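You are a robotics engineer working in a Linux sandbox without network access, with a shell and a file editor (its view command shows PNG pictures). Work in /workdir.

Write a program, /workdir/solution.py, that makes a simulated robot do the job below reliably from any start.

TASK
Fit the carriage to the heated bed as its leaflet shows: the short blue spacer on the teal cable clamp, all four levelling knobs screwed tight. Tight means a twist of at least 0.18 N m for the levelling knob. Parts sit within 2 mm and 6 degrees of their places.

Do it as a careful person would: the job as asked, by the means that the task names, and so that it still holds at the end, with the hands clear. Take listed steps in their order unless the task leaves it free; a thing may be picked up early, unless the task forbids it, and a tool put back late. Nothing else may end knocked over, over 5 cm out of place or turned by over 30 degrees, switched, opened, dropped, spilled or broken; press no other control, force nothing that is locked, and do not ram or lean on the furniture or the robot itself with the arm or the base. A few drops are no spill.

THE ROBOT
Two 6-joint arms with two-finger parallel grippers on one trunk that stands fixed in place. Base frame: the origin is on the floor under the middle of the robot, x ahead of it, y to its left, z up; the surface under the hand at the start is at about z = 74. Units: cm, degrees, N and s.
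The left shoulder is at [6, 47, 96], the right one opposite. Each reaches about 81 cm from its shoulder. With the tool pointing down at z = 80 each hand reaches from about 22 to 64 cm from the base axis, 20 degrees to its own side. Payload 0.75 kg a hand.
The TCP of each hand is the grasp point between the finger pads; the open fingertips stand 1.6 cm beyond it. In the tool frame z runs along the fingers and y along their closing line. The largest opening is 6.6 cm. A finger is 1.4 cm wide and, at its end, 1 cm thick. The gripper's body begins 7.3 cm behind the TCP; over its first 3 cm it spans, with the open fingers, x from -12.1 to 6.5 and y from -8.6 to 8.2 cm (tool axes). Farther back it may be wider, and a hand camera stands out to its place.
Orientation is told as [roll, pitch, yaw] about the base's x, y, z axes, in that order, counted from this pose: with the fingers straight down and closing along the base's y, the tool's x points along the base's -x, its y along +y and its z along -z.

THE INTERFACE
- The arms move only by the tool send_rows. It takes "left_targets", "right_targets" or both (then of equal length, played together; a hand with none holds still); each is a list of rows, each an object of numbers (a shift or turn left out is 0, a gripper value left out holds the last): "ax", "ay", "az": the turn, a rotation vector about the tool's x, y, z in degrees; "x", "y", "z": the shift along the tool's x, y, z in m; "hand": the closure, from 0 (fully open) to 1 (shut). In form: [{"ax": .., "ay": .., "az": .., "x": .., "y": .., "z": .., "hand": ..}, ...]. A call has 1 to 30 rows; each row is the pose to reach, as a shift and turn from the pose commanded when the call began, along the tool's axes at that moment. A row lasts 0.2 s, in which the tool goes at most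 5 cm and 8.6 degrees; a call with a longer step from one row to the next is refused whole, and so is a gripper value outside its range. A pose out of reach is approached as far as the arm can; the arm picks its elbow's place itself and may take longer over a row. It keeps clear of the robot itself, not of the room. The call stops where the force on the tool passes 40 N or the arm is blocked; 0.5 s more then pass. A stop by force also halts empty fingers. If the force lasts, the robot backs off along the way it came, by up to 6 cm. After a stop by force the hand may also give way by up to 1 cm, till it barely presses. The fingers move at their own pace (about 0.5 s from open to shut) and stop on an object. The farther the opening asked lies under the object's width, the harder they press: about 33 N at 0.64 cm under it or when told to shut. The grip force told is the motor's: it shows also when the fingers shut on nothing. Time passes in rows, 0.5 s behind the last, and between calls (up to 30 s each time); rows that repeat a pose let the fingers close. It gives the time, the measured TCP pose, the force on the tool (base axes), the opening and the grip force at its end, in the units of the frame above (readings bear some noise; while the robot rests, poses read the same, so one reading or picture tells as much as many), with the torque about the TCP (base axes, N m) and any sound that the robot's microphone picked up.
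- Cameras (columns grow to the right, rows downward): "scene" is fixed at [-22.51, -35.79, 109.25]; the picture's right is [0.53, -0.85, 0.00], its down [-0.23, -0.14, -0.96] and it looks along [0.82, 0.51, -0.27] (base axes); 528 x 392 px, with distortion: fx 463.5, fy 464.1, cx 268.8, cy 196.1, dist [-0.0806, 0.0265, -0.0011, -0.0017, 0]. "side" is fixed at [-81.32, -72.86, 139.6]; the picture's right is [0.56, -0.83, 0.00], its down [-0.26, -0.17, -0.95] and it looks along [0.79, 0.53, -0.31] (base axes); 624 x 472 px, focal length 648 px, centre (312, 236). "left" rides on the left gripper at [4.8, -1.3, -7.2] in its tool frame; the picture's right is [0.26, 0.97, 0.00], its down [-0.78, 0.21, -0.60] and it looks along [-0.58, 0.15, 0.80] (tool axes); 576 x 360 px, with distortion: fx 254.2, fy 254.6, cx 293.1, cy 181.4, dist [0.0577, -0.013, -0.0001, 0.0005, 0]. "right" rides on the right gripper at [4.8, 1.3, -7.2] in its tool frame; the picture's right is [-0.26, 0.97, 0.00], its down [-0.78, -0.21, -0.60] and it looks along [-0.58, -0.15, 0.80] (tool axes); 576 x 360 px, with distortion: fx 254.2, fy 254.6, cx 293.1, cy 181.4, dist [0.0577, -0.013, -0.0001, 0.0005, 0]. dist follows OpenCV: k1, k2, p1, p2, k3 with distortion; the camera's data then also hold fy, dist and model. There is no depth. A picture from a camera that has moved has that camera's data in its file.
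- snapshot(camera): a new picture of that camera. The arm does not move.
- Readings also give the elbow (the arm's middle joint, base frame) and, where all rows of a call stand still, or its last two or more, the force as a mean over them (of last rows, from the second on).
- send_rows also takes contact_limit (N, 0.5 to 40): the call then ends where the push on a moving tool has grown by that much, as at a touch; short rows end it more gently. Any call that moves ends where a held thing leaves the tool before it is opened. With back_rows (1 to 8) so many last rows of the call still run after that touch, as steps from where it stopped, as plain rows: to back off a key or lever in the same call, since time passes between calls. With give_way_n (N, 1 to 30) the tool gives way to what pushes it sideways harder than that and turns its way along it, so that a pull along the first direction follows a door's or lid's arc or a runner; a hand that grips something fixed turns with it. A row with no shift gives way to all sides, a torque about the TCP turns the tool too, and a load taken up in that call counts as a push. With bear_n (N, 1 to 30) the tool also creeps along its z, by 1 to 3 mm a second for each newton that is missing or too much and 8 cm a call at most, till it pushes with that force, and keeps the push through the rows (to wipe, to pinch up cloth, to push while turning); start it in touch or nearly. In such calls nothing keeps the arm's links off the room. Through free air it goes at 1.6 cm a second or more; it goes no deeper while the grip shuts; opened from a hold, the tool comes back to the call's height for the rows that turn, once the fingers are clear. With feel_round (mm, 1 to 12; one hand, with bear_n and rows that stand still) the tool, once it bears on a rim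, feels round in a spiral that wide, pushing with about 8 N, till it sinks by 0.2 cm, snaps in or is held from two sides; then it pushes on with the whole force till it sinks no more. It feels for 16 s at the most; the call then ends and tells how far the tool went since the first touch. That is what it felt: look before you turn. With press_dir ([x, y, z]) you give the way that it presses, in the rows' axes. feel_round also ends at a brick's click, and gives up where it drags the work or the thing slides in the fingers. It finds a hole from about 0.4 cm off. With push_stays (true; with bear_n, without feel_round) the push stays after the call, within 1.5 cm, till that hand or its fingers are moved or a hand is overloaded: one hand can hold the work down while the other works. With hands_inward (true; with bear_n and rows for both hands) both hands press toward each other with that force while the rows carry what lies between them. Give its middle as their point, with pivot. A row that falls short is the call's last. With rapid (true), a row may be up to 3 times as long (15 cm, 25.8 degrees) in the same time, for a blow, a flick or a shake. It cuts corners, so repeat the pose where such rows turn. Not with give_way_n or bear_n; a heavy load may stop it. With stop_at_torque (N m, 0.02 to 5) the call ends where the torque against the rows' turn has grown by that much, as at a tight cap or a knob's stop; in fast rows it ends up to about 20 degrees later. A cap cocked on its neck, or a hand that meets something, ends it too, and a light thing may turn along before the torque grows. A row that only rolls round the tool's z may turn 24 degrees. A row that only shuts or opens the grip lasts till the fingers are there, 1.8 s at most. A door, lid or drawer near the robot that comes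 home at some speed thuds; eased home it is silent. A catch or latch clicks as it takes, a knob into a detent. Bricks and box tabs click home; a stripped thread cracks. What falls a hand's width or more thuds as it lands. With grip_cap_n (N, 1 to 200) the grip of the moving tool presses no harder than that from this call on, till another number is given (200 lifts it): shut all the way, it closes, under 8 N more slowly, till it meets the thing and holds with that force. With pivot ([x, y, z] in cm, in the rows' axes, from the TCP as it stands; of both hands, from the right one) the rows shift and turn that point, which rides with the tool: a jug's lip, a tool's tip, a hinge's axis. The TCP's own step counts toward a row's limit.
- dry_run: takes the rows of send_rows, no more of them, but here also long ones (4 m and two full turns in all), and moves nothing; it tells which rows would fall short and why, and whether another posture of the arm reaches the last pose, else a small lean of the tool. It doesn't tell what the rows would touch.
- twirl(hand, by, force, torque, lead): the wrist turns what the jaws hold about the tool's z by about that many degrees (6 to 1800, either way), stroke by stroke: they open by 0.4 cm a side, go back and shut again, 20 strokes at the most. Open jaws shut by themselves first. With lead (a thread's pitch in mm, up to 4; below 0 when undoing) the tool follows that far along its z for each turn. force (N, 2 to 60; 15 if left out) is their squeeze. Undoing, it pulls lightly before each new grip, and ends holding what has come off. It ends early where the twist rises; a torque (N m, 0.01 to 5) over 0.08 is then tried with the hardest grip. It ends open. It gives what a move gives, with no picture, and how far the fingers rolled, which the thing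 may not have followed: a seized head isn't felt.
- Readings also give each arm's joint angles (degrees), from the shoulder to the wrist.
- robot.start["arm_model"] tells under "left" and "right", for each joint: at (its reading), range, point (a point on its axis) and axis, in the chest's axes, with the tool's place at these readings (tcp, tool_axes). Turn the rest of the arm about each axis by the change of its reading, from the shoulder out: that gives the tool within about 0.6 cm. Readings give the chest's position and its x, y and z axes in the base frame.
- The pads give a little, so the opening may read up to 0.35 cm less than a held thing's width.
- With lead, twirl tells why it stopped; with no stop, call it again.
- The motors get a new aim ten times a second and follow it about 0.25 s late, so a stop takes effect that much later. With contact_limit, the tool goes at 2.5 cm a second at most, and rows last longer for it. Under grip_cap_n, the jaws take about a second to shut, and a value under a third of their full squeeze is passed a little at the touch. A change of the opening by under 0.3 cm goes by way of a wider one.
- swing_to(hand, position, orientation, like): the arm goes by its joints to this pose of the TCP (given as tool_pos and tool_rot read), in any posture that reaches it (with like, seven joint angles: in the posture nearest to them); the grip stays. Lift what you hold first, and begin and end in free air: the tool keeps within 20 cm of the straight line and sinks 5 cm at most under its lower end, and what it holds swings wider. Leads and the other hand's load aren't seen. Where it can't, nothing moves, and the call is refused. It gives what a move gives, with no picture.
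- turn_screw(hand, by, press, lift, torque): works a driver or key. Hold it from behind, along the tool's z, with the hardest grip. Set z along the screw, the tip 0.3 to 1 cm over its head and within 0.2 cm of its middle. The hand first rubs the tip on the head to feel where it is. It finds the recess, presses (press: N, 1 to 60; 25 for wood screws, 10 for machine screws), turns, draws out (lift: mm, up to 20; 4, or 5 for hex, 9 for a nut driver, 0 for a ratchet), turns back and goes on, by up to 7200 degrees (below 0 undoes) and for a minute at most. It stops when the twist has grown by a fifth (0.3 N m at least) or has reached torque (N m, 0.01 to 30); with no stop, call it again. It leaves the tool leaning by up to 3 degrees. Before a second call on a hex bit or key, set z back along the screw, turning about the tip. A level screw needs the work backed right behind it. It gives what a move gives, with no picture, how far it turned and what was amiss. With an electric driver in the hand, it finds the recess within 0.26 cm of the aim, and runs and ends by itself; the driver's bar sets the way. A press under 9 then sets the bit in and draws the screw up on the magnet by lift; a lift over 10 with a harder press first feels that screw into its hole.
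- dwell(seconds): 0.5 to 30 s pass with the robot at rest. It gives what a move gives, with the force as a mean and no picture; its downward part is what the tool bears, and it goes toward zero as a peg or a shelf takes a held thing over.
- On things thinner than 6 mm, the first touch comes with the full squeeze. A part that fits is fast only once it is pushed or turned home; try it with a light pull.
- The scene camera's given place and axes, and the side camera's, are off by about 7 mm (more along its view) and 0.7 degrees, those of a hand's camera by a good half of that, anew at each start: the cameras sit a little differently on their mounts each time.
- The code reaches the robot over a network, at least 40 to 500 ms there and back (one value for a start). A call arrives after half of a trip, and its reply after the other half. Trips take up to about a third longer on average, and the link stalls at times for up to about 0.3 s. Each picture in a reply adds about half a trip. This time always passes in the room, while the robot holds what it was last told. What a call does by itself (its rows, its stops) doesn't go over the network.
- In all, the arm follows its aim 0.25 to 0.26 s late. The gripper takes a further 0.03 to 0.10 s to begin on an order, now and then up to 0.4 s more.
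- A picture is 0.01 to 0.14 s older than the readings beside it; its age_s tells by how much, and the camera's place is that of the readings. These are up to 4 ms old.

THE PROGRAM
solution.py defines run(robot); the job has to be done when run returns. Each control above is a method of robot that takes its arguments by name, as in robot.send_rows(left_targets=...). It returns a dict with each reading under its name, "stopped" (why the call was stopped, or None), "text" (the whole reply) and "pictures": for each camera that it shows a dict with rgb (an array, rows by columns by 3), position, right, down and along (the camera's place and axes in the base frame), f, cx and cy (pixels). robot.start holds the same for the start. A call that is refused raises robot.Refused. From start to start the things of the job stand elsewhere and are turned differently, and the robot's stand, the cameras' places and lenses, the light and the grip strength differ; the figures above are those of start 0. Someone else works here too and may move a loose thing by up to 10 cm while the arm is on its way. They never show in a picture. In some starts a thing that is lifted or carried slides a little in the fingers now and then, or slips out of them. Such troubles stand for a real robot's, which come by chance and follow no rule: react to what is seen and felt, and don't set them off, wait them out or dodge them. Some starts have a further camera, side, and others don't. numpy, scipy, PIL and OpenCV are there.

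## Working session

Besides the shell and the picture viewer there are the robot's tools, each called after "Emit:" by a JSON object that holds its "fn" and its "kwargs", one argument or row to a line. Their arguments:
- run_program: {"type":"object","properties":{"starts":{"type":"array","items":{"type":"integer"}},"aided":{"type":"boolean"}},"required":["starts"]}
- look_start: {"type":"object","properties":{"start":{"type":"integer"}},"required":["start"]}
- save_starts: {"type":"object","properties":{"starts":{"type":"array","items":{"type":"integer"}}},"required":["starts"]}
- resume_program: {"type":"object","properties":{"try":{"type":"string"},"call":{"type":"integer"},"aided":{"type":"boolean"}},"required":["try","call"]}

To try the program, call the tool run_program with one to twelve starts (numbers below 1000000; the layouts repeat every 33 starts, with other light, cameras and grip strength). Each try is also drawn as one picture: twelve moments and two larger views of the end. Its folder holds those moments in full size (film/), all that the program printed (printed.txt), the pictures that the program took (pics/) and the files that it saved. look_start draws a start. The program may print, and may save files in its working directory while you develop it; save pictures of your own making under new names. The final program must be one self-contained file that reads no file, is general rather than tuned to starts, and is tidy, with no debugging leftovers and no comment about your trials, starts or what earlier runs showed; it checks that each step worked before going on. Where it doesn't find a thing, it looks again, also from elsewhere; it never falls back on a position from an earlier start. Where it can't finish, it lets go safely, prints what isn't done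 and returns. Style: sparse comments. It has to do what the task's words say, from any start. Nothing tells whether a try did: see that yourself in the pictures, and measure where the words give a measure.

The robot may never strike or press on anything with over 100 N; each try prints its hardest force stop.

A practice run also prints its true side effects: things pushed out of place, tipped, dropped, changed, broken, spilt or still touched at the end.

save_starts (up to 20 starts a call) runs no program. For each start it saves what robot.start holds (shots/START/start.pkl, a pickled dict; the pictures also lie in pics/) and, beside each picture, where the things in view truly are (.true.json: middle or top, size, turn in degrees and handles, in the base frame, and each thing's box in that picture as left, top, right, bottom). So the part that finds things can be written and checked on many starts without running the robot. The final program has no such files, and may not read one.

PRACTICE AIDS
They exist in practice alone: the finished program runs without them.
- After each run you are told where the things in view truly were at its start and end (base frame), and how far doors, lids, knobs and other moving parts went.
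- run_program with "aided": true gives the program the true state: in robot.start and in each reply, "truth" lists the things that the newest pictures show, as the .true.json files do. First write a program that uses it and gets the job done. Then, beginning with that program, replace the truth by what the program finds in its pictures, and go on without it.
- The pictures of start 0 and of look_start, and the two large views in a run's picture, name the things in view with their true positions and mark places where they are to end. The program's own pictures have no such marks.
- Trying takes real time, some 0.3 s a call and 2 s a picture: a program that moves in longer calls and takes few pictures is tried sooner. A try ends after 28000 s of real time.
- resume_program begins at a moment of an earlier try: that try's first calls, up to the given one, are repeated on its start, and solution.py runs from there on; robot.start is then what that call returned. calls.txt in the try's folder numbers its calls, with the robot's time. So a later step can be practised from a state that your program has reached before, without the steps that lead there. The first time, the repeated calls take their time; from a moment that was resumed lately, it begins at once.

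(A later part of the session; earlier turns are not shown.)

View /workdir/tmp/m_scene0.png

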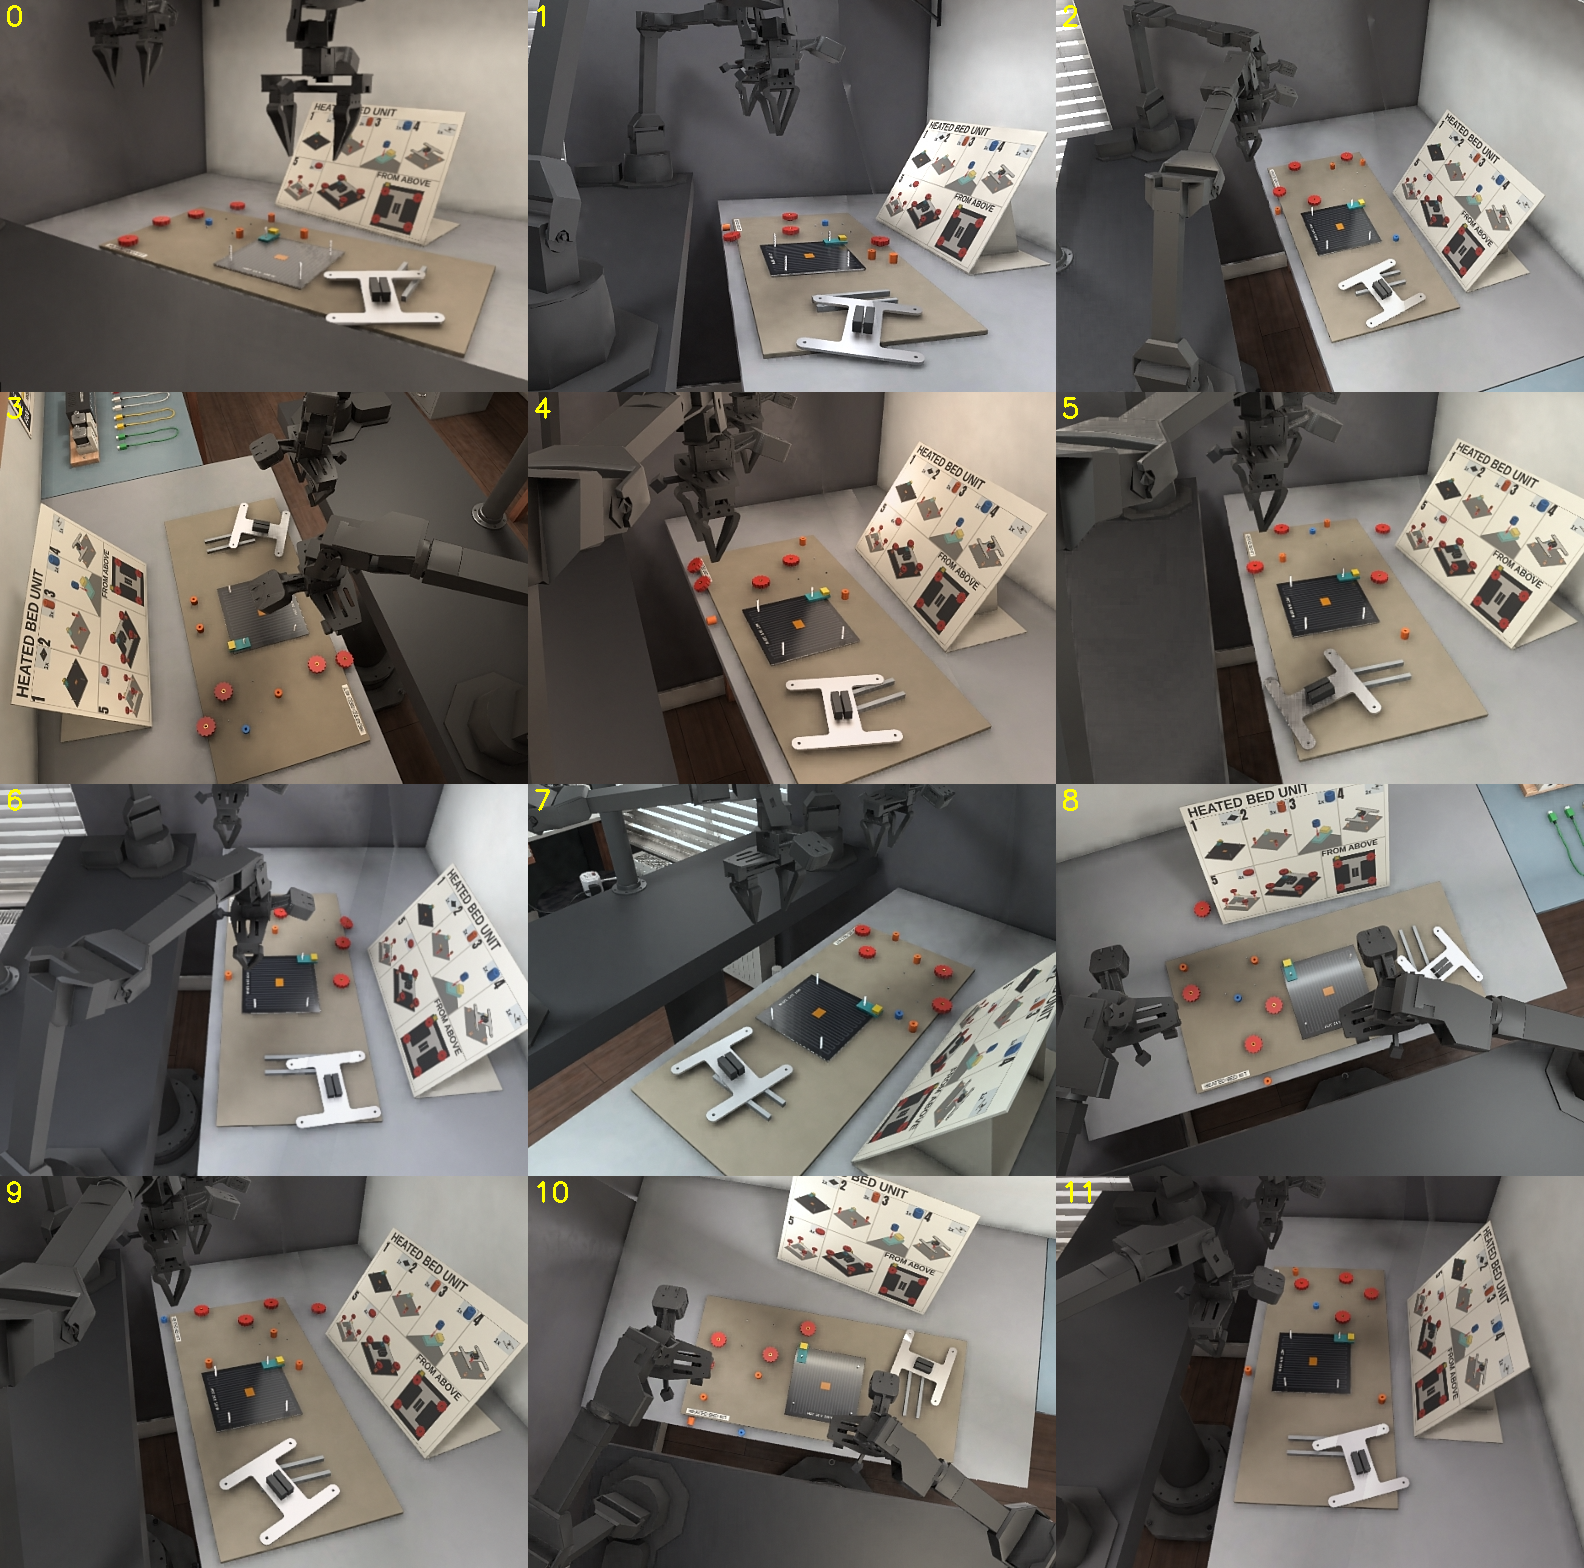

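View /workdir/tmp/z.png

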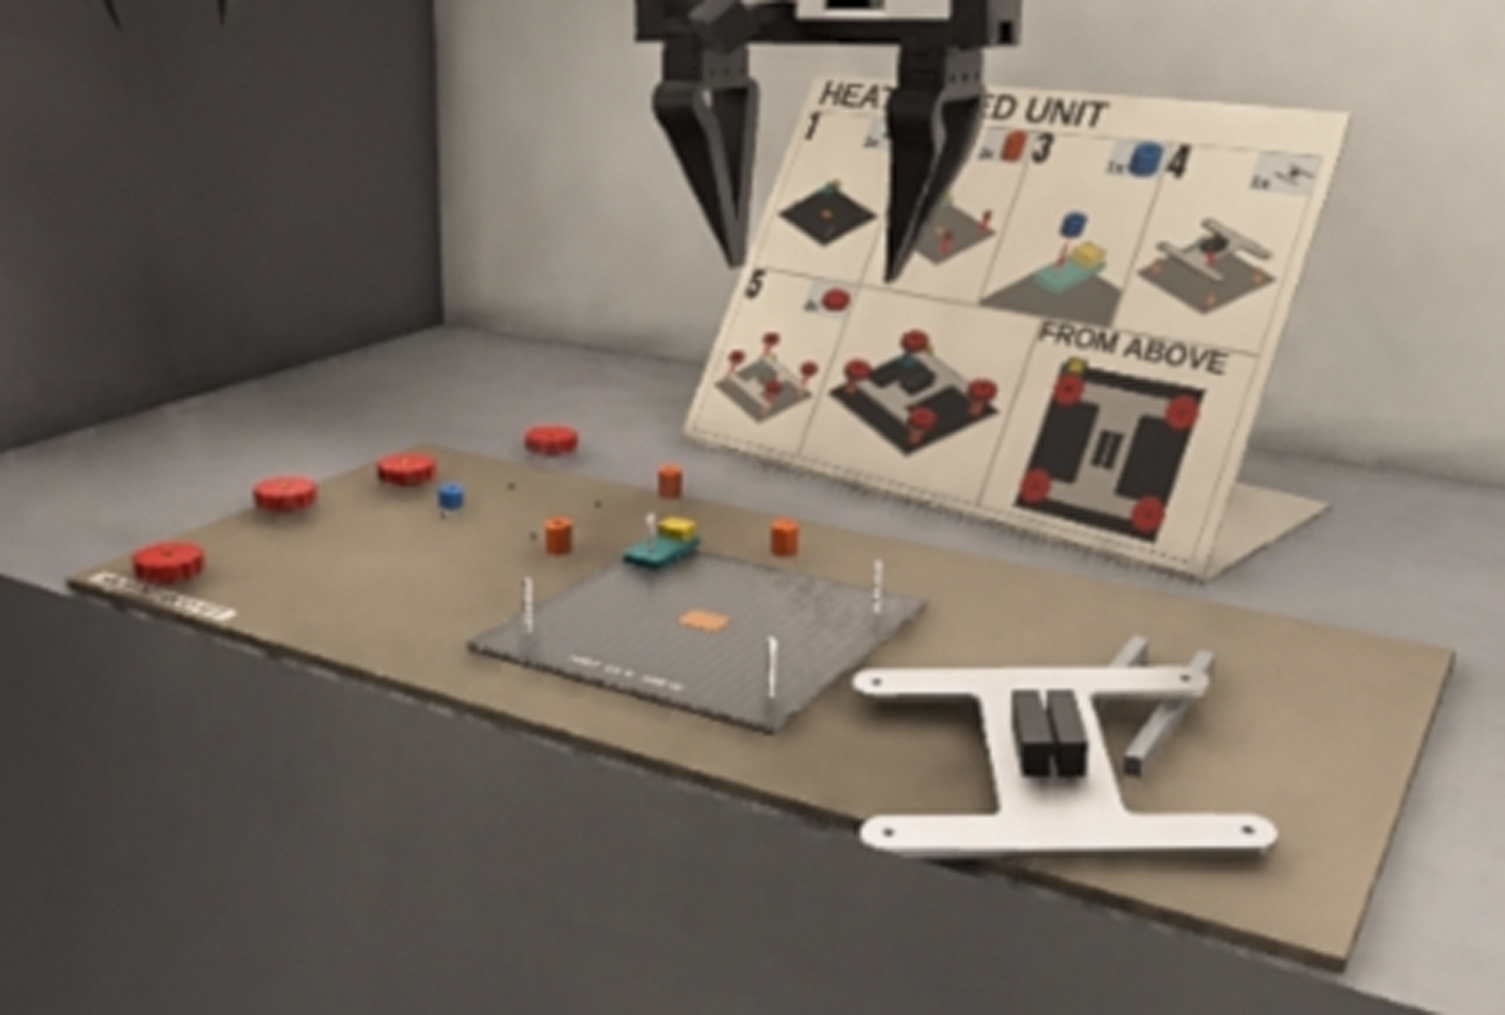

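```bash
cd /workdir; cat > tmp/a.py <<'E'
import pickle, json, glob, numpy as np, cv2
ab={'bed carriage':'C','heated bed':'B','heated bed kit board':None,'levelling knob':'K','short spacer':'s','tall spacer':'T','heated bed leaflet':'L'}
for s in range(33):
    th={}
    for f in glob.glob(f'shots/{s}/pics/*.true.json'):
        for t in json.load(open(f))['things']:
            th[(t['name'],tuple(t['centre']))]=t
    out=[]
    for k,t in sorted(th.items()):
        a=ab.get(t['name'],t['name'])
        if a is None: continue
        c=t['centre']
        e=''
        if a in 'CBL': e=f" y{t['yaw']:.0f}"
        if t['tilt']: e+=f" t{t['tilt']}"
        if a in 'KsT' and c[2]<75.0 and not t['tilt']: e+=' low'
        out.append(f"{a}({c[0]:.0f},{c[1]:.0f}{e})")
    print(s,' '.join(out))
E
python3 tmp/a.py
```

```text
0 C(41,-15 y117 t6) B(47,6 y-90) K(36,35) K(49,38) K(57,35) K(70,32 low) s(55,30) T(52,19) T(59,7) T(64,19)
1 C(43,-31 y157 t5) B(42,0 y-90) K(27,18 t11) K(41,18) K(43,31) K(58,6) s(51,24) T(26,27 t90) T(54,-2) T(57,-5)
2 C(54,-25 y14 t6) B(52,0 y-90) K(39,20) K(46,32) K(48,13) K(64,32) s(64,-9) T(36,13 low) T(58,29) T(68,28)
3 C(35,-18 y-115 t6) B(42,6 y-90) K(27,23 t11) K(34,22) K(55,22) K(60,29) s(52,31) T(44,26) T(56,-1) T(56,6)
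4 C(44,-18 y-17) B(47,6 y-90) K(32,27 t31) K(32,35 t35) K(44,22) K(54,28) s(38,39) T(31,14 t90) T(59,11) T(60,36)
5 C(34,-19 y-76 t6) B(42,6 y-90) K(29,22) K(38,38) K(56,10) K(65,33 low) s(46,35) T(36,24) T(51,38) T(54,-9)
6 C(51,-23 y6 t5) B(42,6 y-90) L(76,-3 y-87) K(43,31) K(56,5) K(59,18) K(61,27 t31) s(39,36) T(29,8) T(37,27) T(41,24)
7 C(39,-21 y-101) B(42,0 y-90) L(74,-0 y-89) K(32,31) K(38,24) K(55,28) K(60,18) s(54,10) T(40,34) T(48,29) T(58,8)
8 C(39,-26 y-158 t5) B(42,0 y-90) K(35,20) K(42,13) K(50,31) K(70,24 low) s(46,21) T(26,20 low) T(54,15) T(57,31)
9 C(41,-25 y21 t6) B(42,0 y-90) K(37,33) K(47,26) K(55,31) K(67,27 low) s(26,34 low) T(35,12) T(52,19) T(54,6)
10 C(51,-13 y-14 t6) B(42,10 y-90) K(42,41) K(47,26) K(48,40) K(55,18) s(26,29 low) T(27,42 t90) T(33,40) T(41,28)
11 C(58,-26 y18 t6) B(47,0 y-90) K(42,27) K(53,15) K(54,30) K(61,24) s(46,19) T(31,-3 low) T(40,32) T(62,-10)
12 C(40,-23 y29) B(42,0 y-90) K(27,8 t31) K(28,-2) K(32,30) K(56,25) s(54,34) T(39,19) T(49,33) T(62,8 low)
13 C(46,-24 y-95) B(42,0 y-90) K(27,12 t10) K(34,32) K(42,27) K(48,31) s(56,28) T(35,22) T(54,18) T(59,20)
14 C(47,-15 y89) B(47,6 y-90) K(32,26 t34) K(38,33) K(59,24) K(64,35) s(52,17) T(37,17) T(48,36) T(54,37)
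15 C(44,-25 y179 t5) B(42,6 y-90) K(33,39) K(54,32) K(58,10) K(60,4) s(39,24) T(28,11) T(29,1) T(32,33)
16 C(49,-20 y100 t6) B(42,0 y-90) K(29,-5) K(29,23) K(52,33) K(56,23) s(49,20) T(36,30) T(45,18) T(52,14)
17 C(49,-22 y-132) B(42,0 y-90) K(27,-2 t11) K(38,14) K(48,30) K(56,30) s(58,5) T(30,11) T(46,21) T(59,-9)
18 C(46,-30 y32 t5) B(47,0 y-90) K(35,17) K(47,20) K(47,31) K(60,6) s(41,21) T(31,24 low) T(52,30) T(66,27 low)
19 C(51,-27 y35 t5) B(42,0 y-90) K(31,33) K(39,24) K(56,32) K(57,10) s(54,20) T(42,29) T(46,20) T(56,-10)
20 C(38,-22 y-132) B(42,0 y-90) K(30,29) K(56,2) K(61,25 t34) K(61,9 t31) s(52,28) T(46,26) T(50,20) T(62,15 low)
21 C(50,-20 y161) B(42,0 y-90) L(77,10 y-88) K(31,23) K(45,23) K(48,14) K(55,30) s(34,14) T(26,9 t90) T(53,18) T(57,-5)
22 C(51,-22 y-77 t5) B(42,6 y-90) L(77,4 y-74) K(27,1 t32) K(29,14) K(43,35) K(58,-2) s(26,20 low) T(30,34) T(55,24) T(55,14)
23 C(40,-30 y-61 t5) B(42,0 y-90) K(32,19) K(48,33) K(56,22) K(59,10) s(30,12) T(48,27) T(53,29) T(53,32)
24 C(44,-22 y-102 t5) B(42,10 y-90) K(32,39) K(44,42) K(55,36) K(55,13) s(59,13) T(53,27) T(56,23) T(62,33 low)
25 C(38,-22 y-113) B(42,0 y-90) K(27,18 t33) K(35,24) K(54,33) K(56,2) s(44,34) T(38,14) T(45,27) T(57,13)
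26 C(48,-23 y178) B(42,0 y-90) K(32,19) K(34,30) K(46,33) K(57,5) s(51,26) T(44,17) T(57,29) T(58,25)
27 C(45,-24 y94 t6) B(42,0 y-90) L(78,3 y-91) K(27,33 t31) K(36,26) K(48,30) K(58,-5) s(26,22 t90) T(56,27) T(62,11 low) T(62,25 low)
28 C(46,-30 y104 t5) B(42,0 y-90) K(46,24) K(55,30) K(59,0) K(59,11) s(30,22) T(31,15) T(34,16) T(36,33)
29 C(41,-26 y-80 t5) B(42,0 y-90) K(36,28) K(47,16) K(55,32) K(60,16) s(39,23) T(26,18 low) T(45,25) T(62,25 low)
30 C(44,-21 y136 t5) B(42,6 y-90) K(27,0 t31) K(42,32) K(46,19) K(52,36) s(56,7) T(47,24) T(55,-5) T(59,3)
31 C(53,-24 y-9 t5) B(47,6 y-90) K(33,29) K(38,37) K(47,-10) K(56,37) s(64,31) T(32,24 low) T(32,18 t90) T(35,3)
32 C(54,-25 y-95 t6) B(42,0 y-90) K(31,-15) K(32,22) K(54,18) K(57,-1) s(51,30) T(35,28) T(43,32) T(57,5)
```

View /workdir/tmp/m_scene1.png

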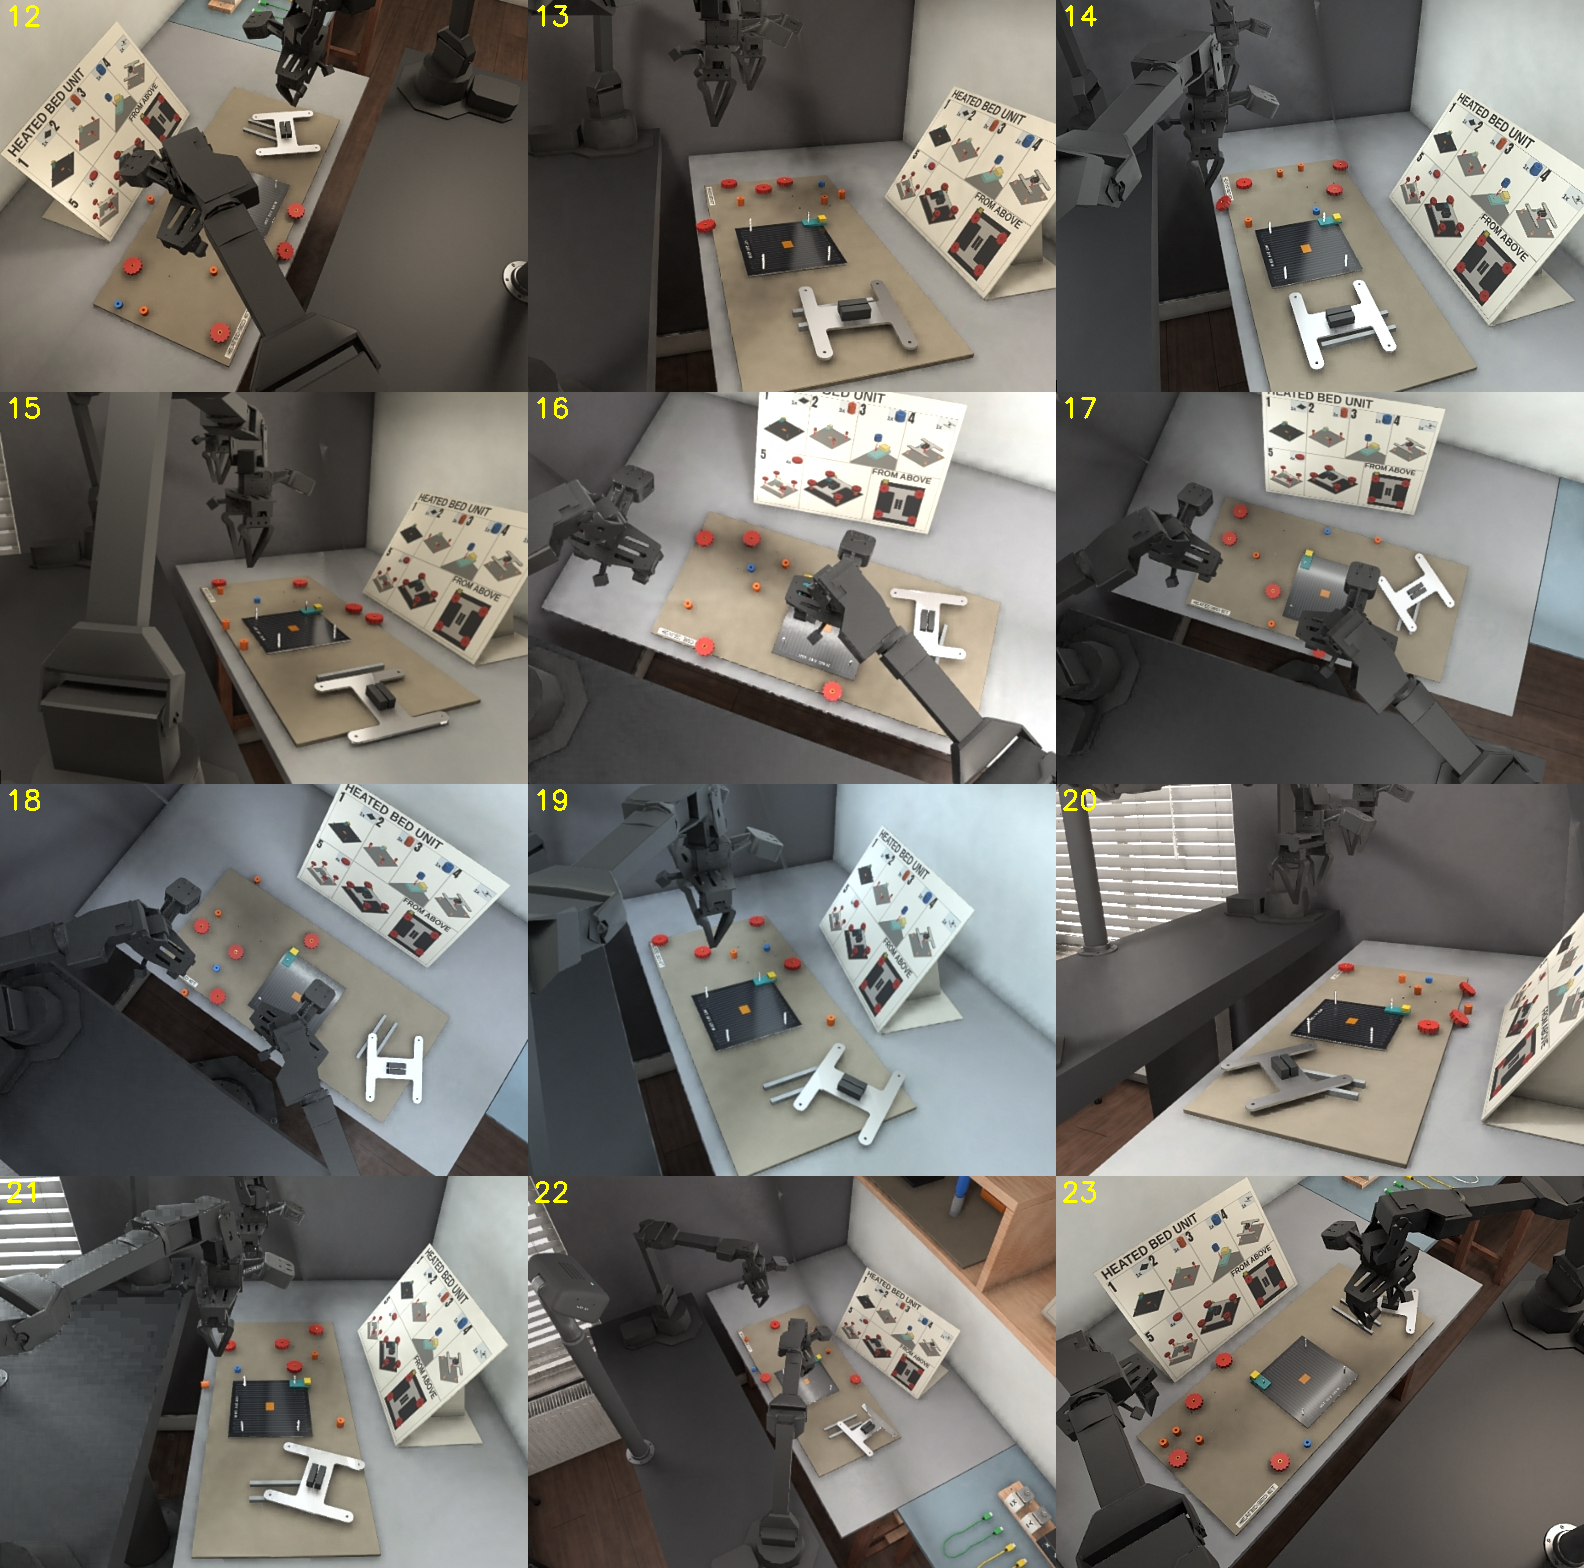

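```bash
cd /workdir; mkdir -p dev; cat > dev/lib0.py <<'E'
import numpy as np, cv2, time, pickle
from scipy.spatial.transform import Rotation as Rot
R0=np.diag([-1.,1.,-1.])
def rpy2R(r): return Rot.from_euler('xyz',r,degrees=True).as_matrix()@R0
def R2rpy(R): return Rot.from_matrix(R@R0).as_euler('xyz',degrees=True)
class Arm:
    def __init__(s,robot,side):
        s.r=robot; s.side=side; s.last=robot.start
        s.cp=np.array(robot.start[side+'_tool_pos']); s.cR=rpy2R(robot.start[side+'_tool_rot'])
    @property
    def p(s): return np.array(s.last[s.side+'_tool_pos'])
    @property
    def R(s): return rpy2R(s.last[s.side+'_tool_rot'])
    def go(s,p,R=None,hand=None,step=3.,astep=8.,hold=0,verbose=True,**kw):
        p=np.array(p,float); R=s.cR if R is None else R
        d=s.cR.T@(p-s.cp); rv=Rot.from_matrix(s.cR.T@R).as_rotvec(degrees=True)
        n=max(1,int(np.ceil(max(np.linalg.norm(d)/step,np.linalg.norm(rv)/astep))))
        rows=[]
        for i in list(range(1,n+1))+[n]*hold:
            f=i/n
            r=dict(zip(('x','y','z','ax','ay','az'),map(float,np.r_[d*f/100,rv*f])))
            if hand is not None: r['hand']=hand
            rows.append(r)
        t=time.time()
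        s.last=s.r.send_rows(**{s.side+'_targets':rows},**kw)
        s.cp=p; s.cR=R
        if verbose: print(s.side,'t',s.last['t'],'cmd',p.round(2),R2rpy(R).round(1),'got',s.p,s.last[s.side+'_tool_rot'],'F',s.last[s.side+'_contact_force'],'gap',s.last[s.side+'_finger_gap'],s.last['stopped'],list(s.last['pictures']),'real %.1f'%(time.time()-t))
        return s.last
    def snap(s,cam=None):
        t=time.time()
        s.last=s.r.snapshot(camera=cam or s.side)
        print('snap',list(s.last['pictures']),'real %.1f'%(time.time()-t))
        return s.last
E
cat dev/lib0.py > solution.py; cat >> solution.py <<'E'
def run(robot):
    import os
    print(os.getcwd(), os.listdir('.'), [m for m in dir(robot) if not m.startswith('_')])
    L=Arm(robot,'left'); Rr=Arm(robot,'right')
    r=Rr.go([40,-22,95]); print(r['text']); print(r.keys())
    r=Rr.snap(); print(r['text']); print(r.keys())
    Rr.go([40,-15,85]); Rr.snap()
    Rr.go([40,-15,81],rpy2R([0,0,27])); Rr.snap()
    Rr.go([36,-25,98],rpy2R([0,0,0]))
    L.go([44,8,95]); L.snap()
    L.go([44,8,88]); L.snap()
    L.go([52.5,11.5,82]); L.snap()
    L.go([52.5,11.5,82],hand=1,hold=4); L.snap()
    L.go([52.5,11.5,82],hand=0.75,hold=4); L.snap()
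    L.go([41,-0.5,81],hand=0); L.snap()
    L.go([52,18.9,85]);L.go([52,18.9,79]); L.snap()
    L.go([48.8,38.3,85]);L.go([48.8,38.3,79]); L.snap()
    L.go([50,5,92]); 
    L.go([60,3,92],rpy2R([0,-30,0]));L.snap()
    L.go([62,-5,90],rpy2R([0,-30,0]));L.snap()
    L.go([45,20,100],rpy2R([0,0,0]))
E
```

```text
(no output)
```

Emit:
{"fn": "run_program", "kwargs": {
  "starts": [0],
  "aided": true
}}

```text
start 0: the program ran to its end; ended at 44 s after 31 calls; force stops 0; side effects: none; picture: runs/003_start0/film.png
truly, at the start (base frame, cm): tall spacer middle [64.5, 18.8, 75.7], turned 18.0 degrees; tall spacer middle [59.0, 7.3, 75.7], turned 90.0 degrees; tall spacer middle [52.0, 18.9, 75.7], turned 91.0 degrees; short spacer middle [55.0, 29.6, 75.4], turned -34.0 degrees; bed carriage middle [40.6, -15.4, 76.7], turned 117.0 degrees; levelling knob middle [48.8, 38.3, 75.5], turned 53.0 degrees; levelling knob middle [57.0, 35.1, 75.5], turned -138.0 degrees; levelling knob middle [70.0, 32.5, 74.8], turned -86.0 degrees; levelling knob middle [36.2, 35.1, 75.5], turned -125.0 degrees; heated bed middle [46.9, 5.5, 76.5], turned -90.0 degrees; heated bed kit board middle [49.0, 5.5, 74.9], turned -90.0 degrees
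truly, at the end (base frame, cm): tall spacer middle [64.5, 18.8, 75.7], turned 18.0 degrees; tall spacer middle [59.0, 7.3, 75.7], turned 90.0 degrees; tall spacer middle [52.6, 20.5, 75.6], turned 164.0 degrees; short spacer middle [55.0, 29.6, 75.4], turned -34.0 degrees; bed carriage middle [40.6, -15.4, 76.7], turned 117.0 degrees; levelling knob middle [48.8, 38.3, 75.5], turned 53.0 degrees; levelling knob middle [57.0, 35.1, 75.5], turned -138.0 degrees; levelling knob middle [70.0, 32.5, 74.8], turned -86.0 degrees; levelling knob middle [36.2, 35.1, 75.5], turned -125.0 degrees; heated bed middle [46.9, 5.5, 76.5], turned -90.0 degrees; heated bed kit board middle [49.0, 5.5, 74.9], turned -90.0 degrees
-0.3, 0.4, 0.2] F [-6.9, -6.0, 0.3] gap 6.61 None [] real 0.7
snap ['right'] real 0.7
right t 6.6 cmd [ 40. -15.  81.] [ 0.  0. 27.] got [ 40.13 -14.71  81.86] [0.4, -0.8, 26.4] F [2.3, 1.5, 3.2] gap 6.61 None [] real 0.7
snap ['right'] real 0.8
right t 9.5 cmd [ 36. -25.  98.] [0. 0. 0.] got [ 36.04 -24.65  97.5 ] [0.0, 0.5, 0.5] F [6.0, 5.4, 0.2] gap 6.61 None [] real 0.8
left t 12.2 cmd [44.  8. 95.] [ 0.2  0.5 -0. ] got [44.02  8.17 95.09] [0.2, 0.3, 0.0] F [-10.1, 9.7, -4.1] gap 6.6 None [] real 0.9
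snap ['left'] real 0.8
left t 14.2 cmd [44.  8. 88.] [ 0.2  0.5 -0. ] got [44.11  8.02 88.54] [0.0, 0.1, 0.0] F [1.7, -0.9, 2.3] gap 6.6 None [] real 0.7
snap ['left'] real 0.7
left t 16.5 cmd [52.5 11.5 82. ] [ 0.2  0.5 -0. ] got [52.43 11.45 82.12] [0.3, 0.3, 0.1] F [-13.9, 11.1, -0.5] gap 6.6 None [] real 0.8
snap ['left'] real 0.6
left t 19.5 cmd [52.5 11.5 82. ] [ 0.2  0.5 -0. ] got [52.57 11.41 82.06] [0.4, 0.4, 0.0] F [4.3, -3.8, 2.2] gap 0.01 None [] real 0.8
snap ['left'] real 0.8
left t 21.9 cmd [52.5 11.5 82. ] [ 0.2  0.5 -0. ] got [52.52 11.49 81.87] [0.5, 0.6, 0.0] F [-5.0, 4.2, -0.1] gap 1.61 None [] real 0.7
snap ['left'] real 0.7
left t 24.6 cmd [41.  -0.5 81. ] [ 0.2  0.5 -0. ] got [41.18 -0.28 81.01] [0.5, 0.3, -0.3] F [-11.8, 15.4, -0.1] gap 6.58 None [] real 0.9
snap ['left'] real 0.6
left t 27.6 cmd [52.  18.9 85. ] [ 0.2  0.5 -0. ] got [51.88 18.89 83.3 ] [1.1, 1.7, -0.1] F [11.4, -7.2, -1.8] gap 6.58 None [] real 1.0
left t 29.1 cmd [52.  18.9 79. ] [ 0.2  0.5 -0. ] got [52.23 18.76 79.57] [0.1, 0.2, -0.1] F [2.1, -0.8, 2.3] gap 6.58 None [] real 0.5
snap ['left'] real 0.6
left t 31.9 cmd [48.8 38.3 85. ] [ 0.2  0.5 -0. ] got [48.68 38.01 83.88] [0.3, 2.0, -0.2] F [9.9, -1.8, -2.5] gap 6.58 None [] real 1.1
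left t 33.4 cmd [48.8 38.3 79. ] [ 0.2  0.5 -0. ] got [48.94 38.06 79.55] [-0.1, 0.1, -0.1] F [1.7, -0.4, 3.4] gap 6.58 None [] real 0.8
snap ['left'] real 0.6
left t 37.0 cmd [50.  5. 92.] [ 0.2  0.5 -0. ] got [50.18  8.43 91.07] [-0.1, 0.1, -0.3] F [-7.1, 5.1, 0.5] gap 6.58 None [] real 1.3
left t 38.3 cmd [60.  3. 92.] [  0. -30.   0.] got [52.39  8.19 90.47] [0.6, -6.7, 0.1] F [-1.7, 2.4, 1.7] gap 6.58 None [] real 0.5
snap ['left'] real 0.8
left t 40.0 cmd [62. -5. 90.] [  0. -30.   0.] got [52.44  8.14 90.49] [0.5, -6.9, 0.1] F [-1.9, 1.7, 2.4] gap 6.58 None [] real 0.6
snap ['left'] real 0.6
left t 43.7 cmd [ 45.  20. 100.] [0. 0. 0.] got [ 40.99  32.58 105.44] [0.3, 23.5, 0.0] F [11.2, -3.8, 2.0] gap 6.58 None [] real 1.1
```

```bash
cd /workdir; ls -R runs | head -70; head -60 runs/003_start0/printed.txt; cut -c1-250 runs/003_start0/calls.txt | head -40
```

```text
runs:
003_start0

runs/003_start0:
calls.txt
film
film.png
pics
printed.txt
solution.py

runs/003_start0/film:
00_0s.png
01_7s.png
02_7s.png
03_12s.png
04_20s.png
05_25s.png
06_25s.png
07_32s.png
08_39s.png
09_44s.png
10_44s.png
11_44s.png

runs/003_start0/pics:
000_left.json
000_left.png
000_right.json
000_right.png
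000_scene.json
000_scene.png
000_side.json
000_side.png
002_right.json
002_right.png
004_right.json
004_right.png
007_right.json
007_right.png
011_left.json
011_left.png
013_left.json
013_left.png
015_left.json
015_left.png
018_left.json
018_left.png
020_left.json
020_left.png
022_left.json
022_left.png
026_left.json
026_left.png
030_left.json
030_left.png
034_left.json
034_left.png
036_left.json
036_left.png
/workdir/runs/003_start0 ['.link', 'solution.py', 'printed.txt', 'pics'] ['Refused', 'start']
right t 2.0 cmd [ 40. -22.  95.] [-0.6  0.5  0.2] got [ 40.04 -21.74  94.29] [-0.9, 1.3, 0.1] F [8.6, 6.8, 1.3] gap 6.61 None [] real 0.7
t: 2.0
left_tool_pos: [34.08, 28.35, 107.45]
left_tool_rot: [0.2, 0.5, 0.0]
left_contact_force: [2.0, -1.0, 3.0]
left_wrist_torque: [0.11, 0.23, 0.02]
left_finger_gap: 6.6
left_gripper_force: 0.0
left_joint angles: [33.5, -3.9, 0.0, 91.8, 0.1, 92.6, 33.4]
left_elbow: [9.2, 44.91, 126.53]
right_tool_pos: [40.04, -21.74, 94.29]
right_tool_rot: [-0.9, 1.3, 0.1]
right_contact_force: [8.6, 6.8, 1.3]
right_wrist_torque: [-0.16, 0.14, -0.02]
right_finger_gap: 6.61
right_gripper_force: 0.0
right_joint angles: [36.6, 16.5, 0.0, 90.5, 0.0, 74.6, 36.3]
right_elbow: [17.47, -38.67, 123.03]
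right joints allow a turn about the tool's z of: [140.0, -210.0]
chest position: [0.01, 0.02, 95.99]
chest axes: [[1.0, 0.0, 0.0], [0.0, 1.0, 0.0], [0.0, 0.0, 1.0]]
dict_keys(['stopped', 'text', 't', 'left_tool_pos', 'left_tool_rot', 'left_contact_force', 'left_wrist_torque', 'left_finger_gap', 'left_gripper_force', 'left_joint angles', 'left_elbow', 'right_tool_pos', 'right_tool_rot', 'right_contact_force', 'right_wrist_torque', 'right_finger_gap', 'right_gripper_force', 'right_joint angles', 'right_elbow', "right joints allow a turn about the tool's z of", 'chest position', 'chest axes', 'truth', 'pictures'])
snap ['right'] real 0.7
taken
dict_keys(['stopped', 'text', 'taken', 'truth', 'pictures'])
right t 4.4 cmd [ 40. -15.  85.] [-0.6  0.5  0.2] got [ 39.81 -15.17  85.42] [-0.3, 0.4, 0.2] F [-6.9, -6.0, 0.3] gap 6.61 None [] real 0.7
snap ['right'] real 0.7
right t 6.6 cmd [ 40. -15.  81.] [ 0.  0. 27.] got [ 40.13 -14.71  81.86] [0.4, -0.8, 26.4] F [2.3, 1.5, 3.2] gap 6.61 None [] real 0.7
snap ['right'] real 0.8
right t 9.5 cmd [ 36. -25.  98.] [0. 0. 0.] got [ 36.04 -24.65  97.5 ] [0.0, 0.5, 0.5] F [6.0, 5.4, 0.2] gap 6.61 None [] real 0.8
left t 12.2 cmd [44.  8. 95.] [ 0.2  0.5 -0. ] got [44.02  8.17 95.09] [0.2, 0.3, 0.0] F [-10.1, 9.7, -4.1] gap 6.6 None [] real 0.9
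snap ['left'] real 0.8
left t 14.2 cmd [44.  8. 88.] [ 0.2  0.5 -0. ] got [44.11  8.02 88.54] [0.0, 0.1, 0.0] F [1.7, -0.9, 2.3] gap 6.6 None [] real 0.7
snap ['left'] real 0.7
left t 16.5 cmd [52.5 11.5 82. ] [ 0.2  0.5 -0. ] got [52.43 11.45 82.12] [0.3, 0.3, 0.1] F [-13.9, 11.1, -0.5] gap 6.6 None [] real 0.8
snap ['left'] real 0.6
left t 19.5 cmd [52.5 11.5 82. ] [ 0.2  0.5 -0. ] got [52.57 11.41 82.06] [0.4, 0.4, 0.0] F [4.3, -3.8, 2.2] gap 0.01 None [] real 0.8
snap ['left'] real 0.8
left t 21.9 cmd [52.5 11.5 82. ] [ 0.2  0.5 -0. ] got [52.52 11.49 81.87] [0.5, 0.6, 0.0] F [-5.0, 4.2, -0.1] gap 1.61 None [] real 0.7
snap ['left'] real 0.7
left t 24.6 cmd [41.  -0.5 81. ] [ 0.2  0.5 -0. ] got [41.18 -0.28 81.01] [0.5, 0.3, -0.3] F [-11.8, 15.4, -0.1] gap 6.58 None [] real 0.9
snap ['left'] real 0.6
left t 27.6 cmd [52.  18.9 85. ] [ 0.2  0.5 -0. ] got [51.88 18.89 83.3 ] [1.1, 1.7, -0.1] F [11.4, -7.2, -1.8] gap 6.58 None [] real 1.0
left t 29.1 cmd [52.  18.9 79. ] [ 0.2  0.5 -0. ] got [52.23 18.76 79.57] [0.1, 0.2, -0.1] F [2.1, -0.8, 2.3] gap 6.58 None [] real 0.5
snap ['left'] real 0.6
left t 31.9 cmd [48.8 38.3 85. ] [ 0.2  0.5 -0. ] got [48.68 38.01 83.88] [0.3, 2.0, -0.2] F [9.9, -1.8, -2.5] gap 6.58 None [] real 1.1
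left t 33.4 cmd [48.8 38.3 79. ] [ 0.2  0.5 -0. ] got [48.94 38.06 79.55] [-0.1, 0.1, -0.1] F [1.7, -0.4, 3.4] gap 6.58 None [] real 0.8
snap ['left'] real 0.6
left t 37.0 cmd [50.  5. 92.] [ 0.2  0.5 -0. ] got [50.18  8.43 91.07] [-0.1, 0.1, -0.3] F [-7.1, 5.1, 0.5] gap 6.58 None [] real 1.3
left t 38.3 cmd [60.  3. 92.] [  0. -30.   0.] got [52.39  8.19 90.47] [0.6, -6.7, 0.1] F [-1.7, 2.4, 1.7] gap 6.58 None [] real 0.5
snap ['left'] real 0.8
left t 40.0 cmd [62. -5. 90.] [  0. -30.   0.] got [52.44  8.14 90.49] [0.5, -6.9, 0.1] F [-1.9, 1.7, 2.4] gap 6.58 None [] real 0.6
snap ['left'] real 0.6
left t 43.7 cmd [ 45.  20. 100.] [0. 0. 0.] got [ 40.99  32.58 105.44] [0.3, 23.5, 0.0] F [11.2, -3.8, 2.0] gap 6.58 None [] real 1.1
1 2.0 s send_rows
2 2.4 s snapshot
3 4.4 s send_rows
4 4.8 s snapshot
5 6.6 s send_rows
6 7.0 s snapshot
7 9.5 s send_rows
8 12.2 s send_rows
9 12.6 s snapshot
10 14.2 s send_rows
11 14.6 s snapshot
12 16.5 s send_rows
13 16.9 s snapshot
14 19.5 s send_rows
15 19.9 s snapshot
16 21.9 s send_rows
17 22.3 s snapshot
18 24.6 s send_rows
19 25.0 s snapshot
20 27.6 s send_rows
21 29.1 s send_rows
22 29.5 s snapshot
23 31.9 s send_rows
24 33.4 s send_rows
25 33.8 s snapshot
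26 37.0 s send_rows
27 38.3 s send_rows
28 38.7 s snapshot
29 40.0 s send_rows
30 40.4 s snapshot
31 43.7 s send_rows
```

```bash
cd /workdir; cat > dev/mont.py <<'E'
import sys, cv2, numpy as np, os
def mont(files,out,cols=3,scale=1.0):
    ims=[]
    for f in files:
        im=cv2.imread(f) if isinstance(f,str) else f
        if scale!=1: im=cv2.resize(im,None,fx=scale,fy=scale,interpolation=cv2.INTER_CUBIC if scale>1 else cv2.INTER_AREA)
        if isinstance(f,str): cv2.putText(im,os.path.basename(f)[:-4],(4,16),0,0.55,(0,255,255),1)
        ims.append(im)
    h=max(i.shape[0] for i in ims); w=max(i.shape[1] for i in ims)
    rows=(len(ims)+cols-1)//cols
    M=np.zeros((rows*h,cols*w,3),np.uint8)
    for k,i in enumerate(ims): M[k//cols*h:k//cols*h+i.shape[0],k%cols*w:k%cols*w+i.shape[1]]=i
    cv2.imwrite(out,M)
if __name__=='__main__':
    mont(sys.argv[4:],sys.argv[1],int(sys.argv[2]),float(sys.argv[3]))
E
python3 dev/mont.py tmp/m.png 3 1 $(ls runs/003_start0/pics/*.png | grep -v 000_ | head -12)
```

```text
(no output)
```

View /workdir/tmp/m.png

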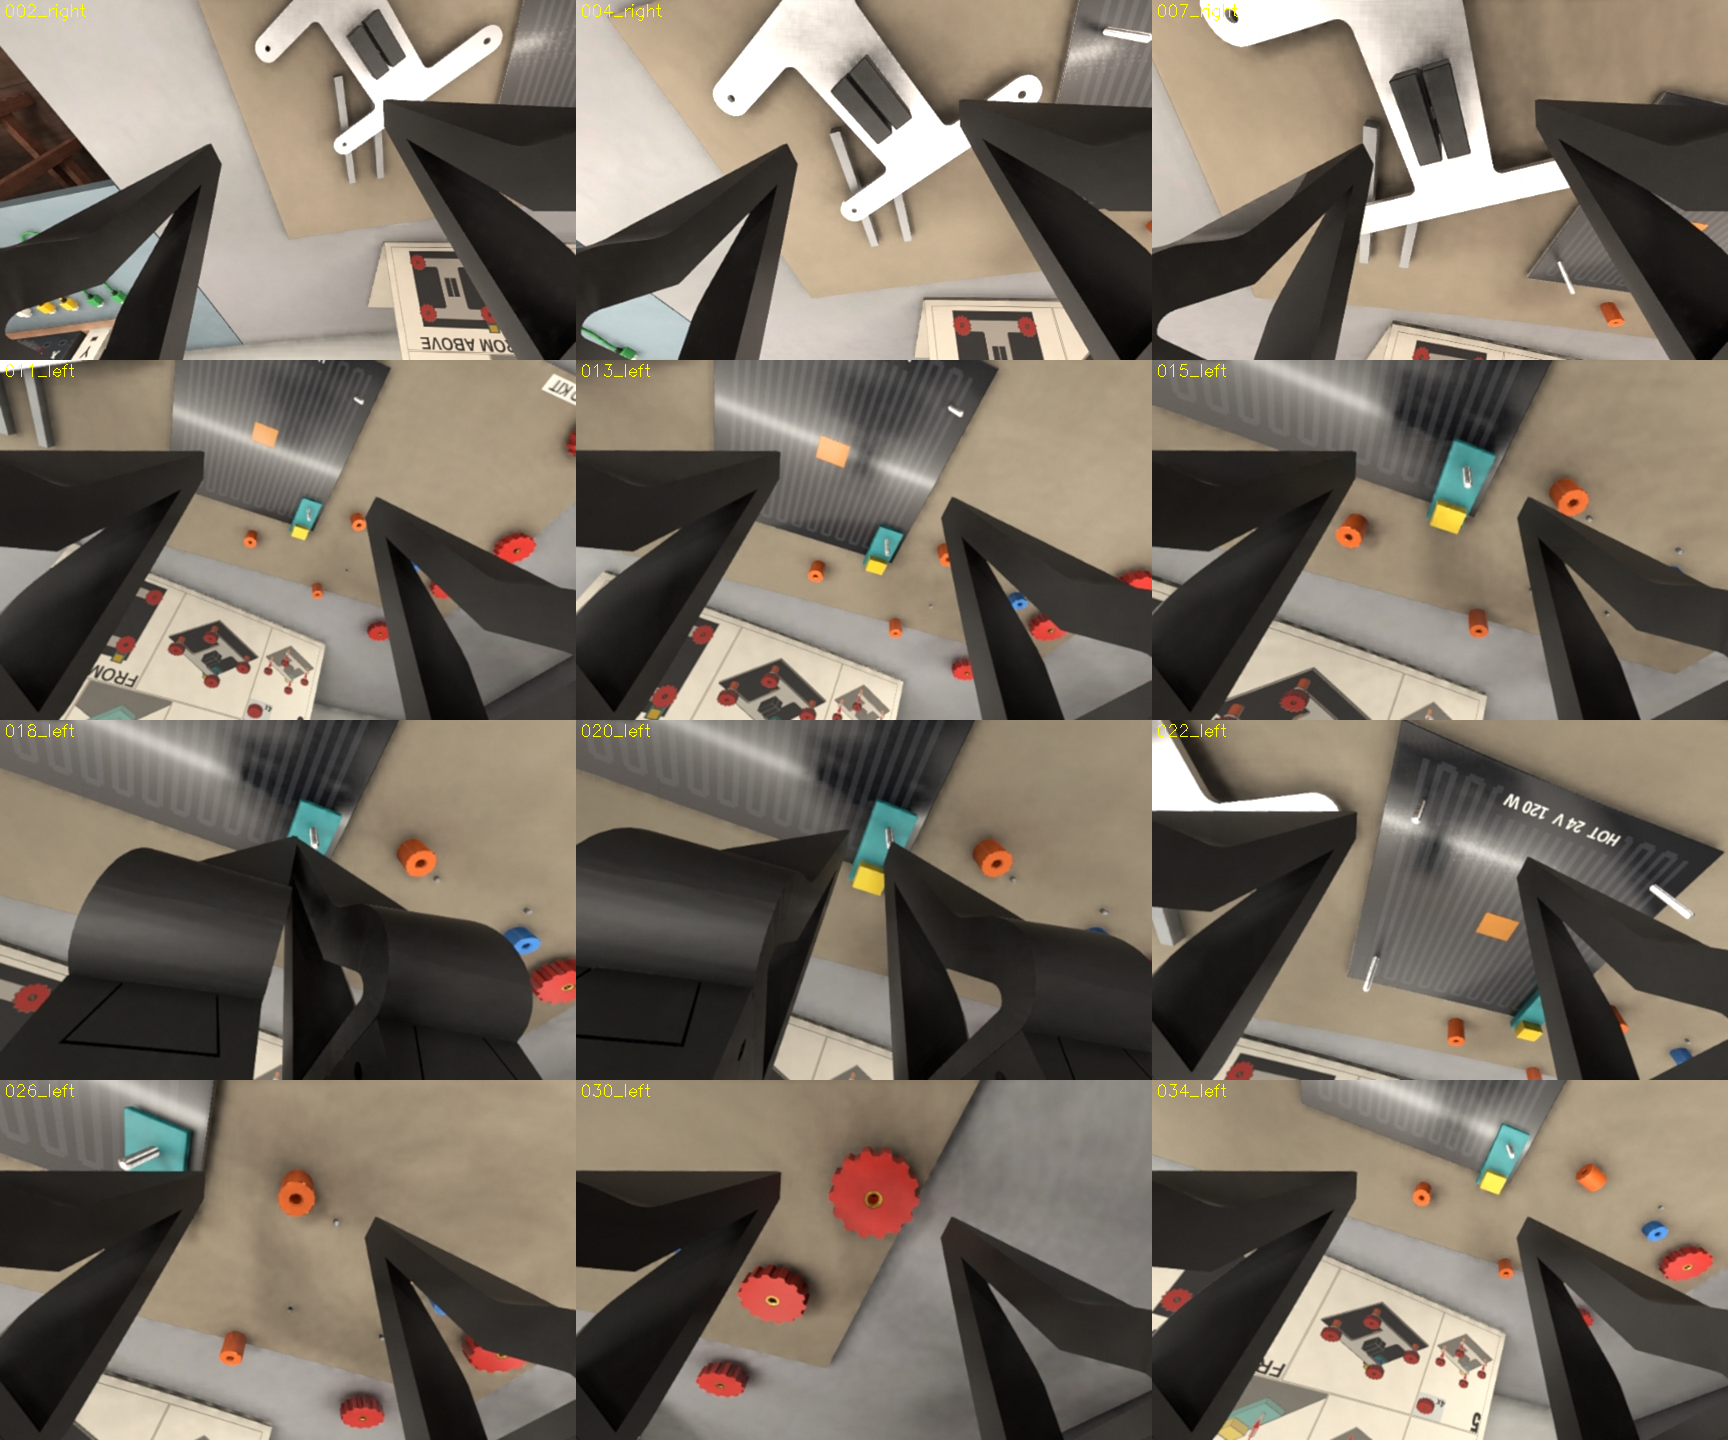

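View /workdir/runs/003_start0/film.png

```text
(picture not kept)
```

```bash
cd /workdir; cat > tmp/z.py <<'E'
import cv2, numpy as np, sys
sys.path.insert(0,'dev')
from mont import mont
P='runs/003_start0/pics/'
def crop(f,x,y,w,h,s,rot=False):
    im=cv2.imread(P+f+'.png')[y:y+h,x:x+w]
    if rot: im=im[::-1,::-1]
    return cv2.resize(im,None,fx=s,fy=s,interpolation=cv2.INTER_CUBIC)
mont([crop('015_left',260,70,120,110,4),crop('026_left',100,15,120,110,4),crop('026_left',250,70,120,110,4),crop('030_left',240,55,120,110,4),crop('030_left',140,160,120,110,4),crop('007_right',210,55,120,110,4),crop('034_left',120,190,160,146,3,True),crop('002_right',380,225,160,135,3,True),crop('022_left',456,130,120,110,4)],'tmp/m.png',3)
E
python3 tmp/z.py
```

```text
(no output)
```

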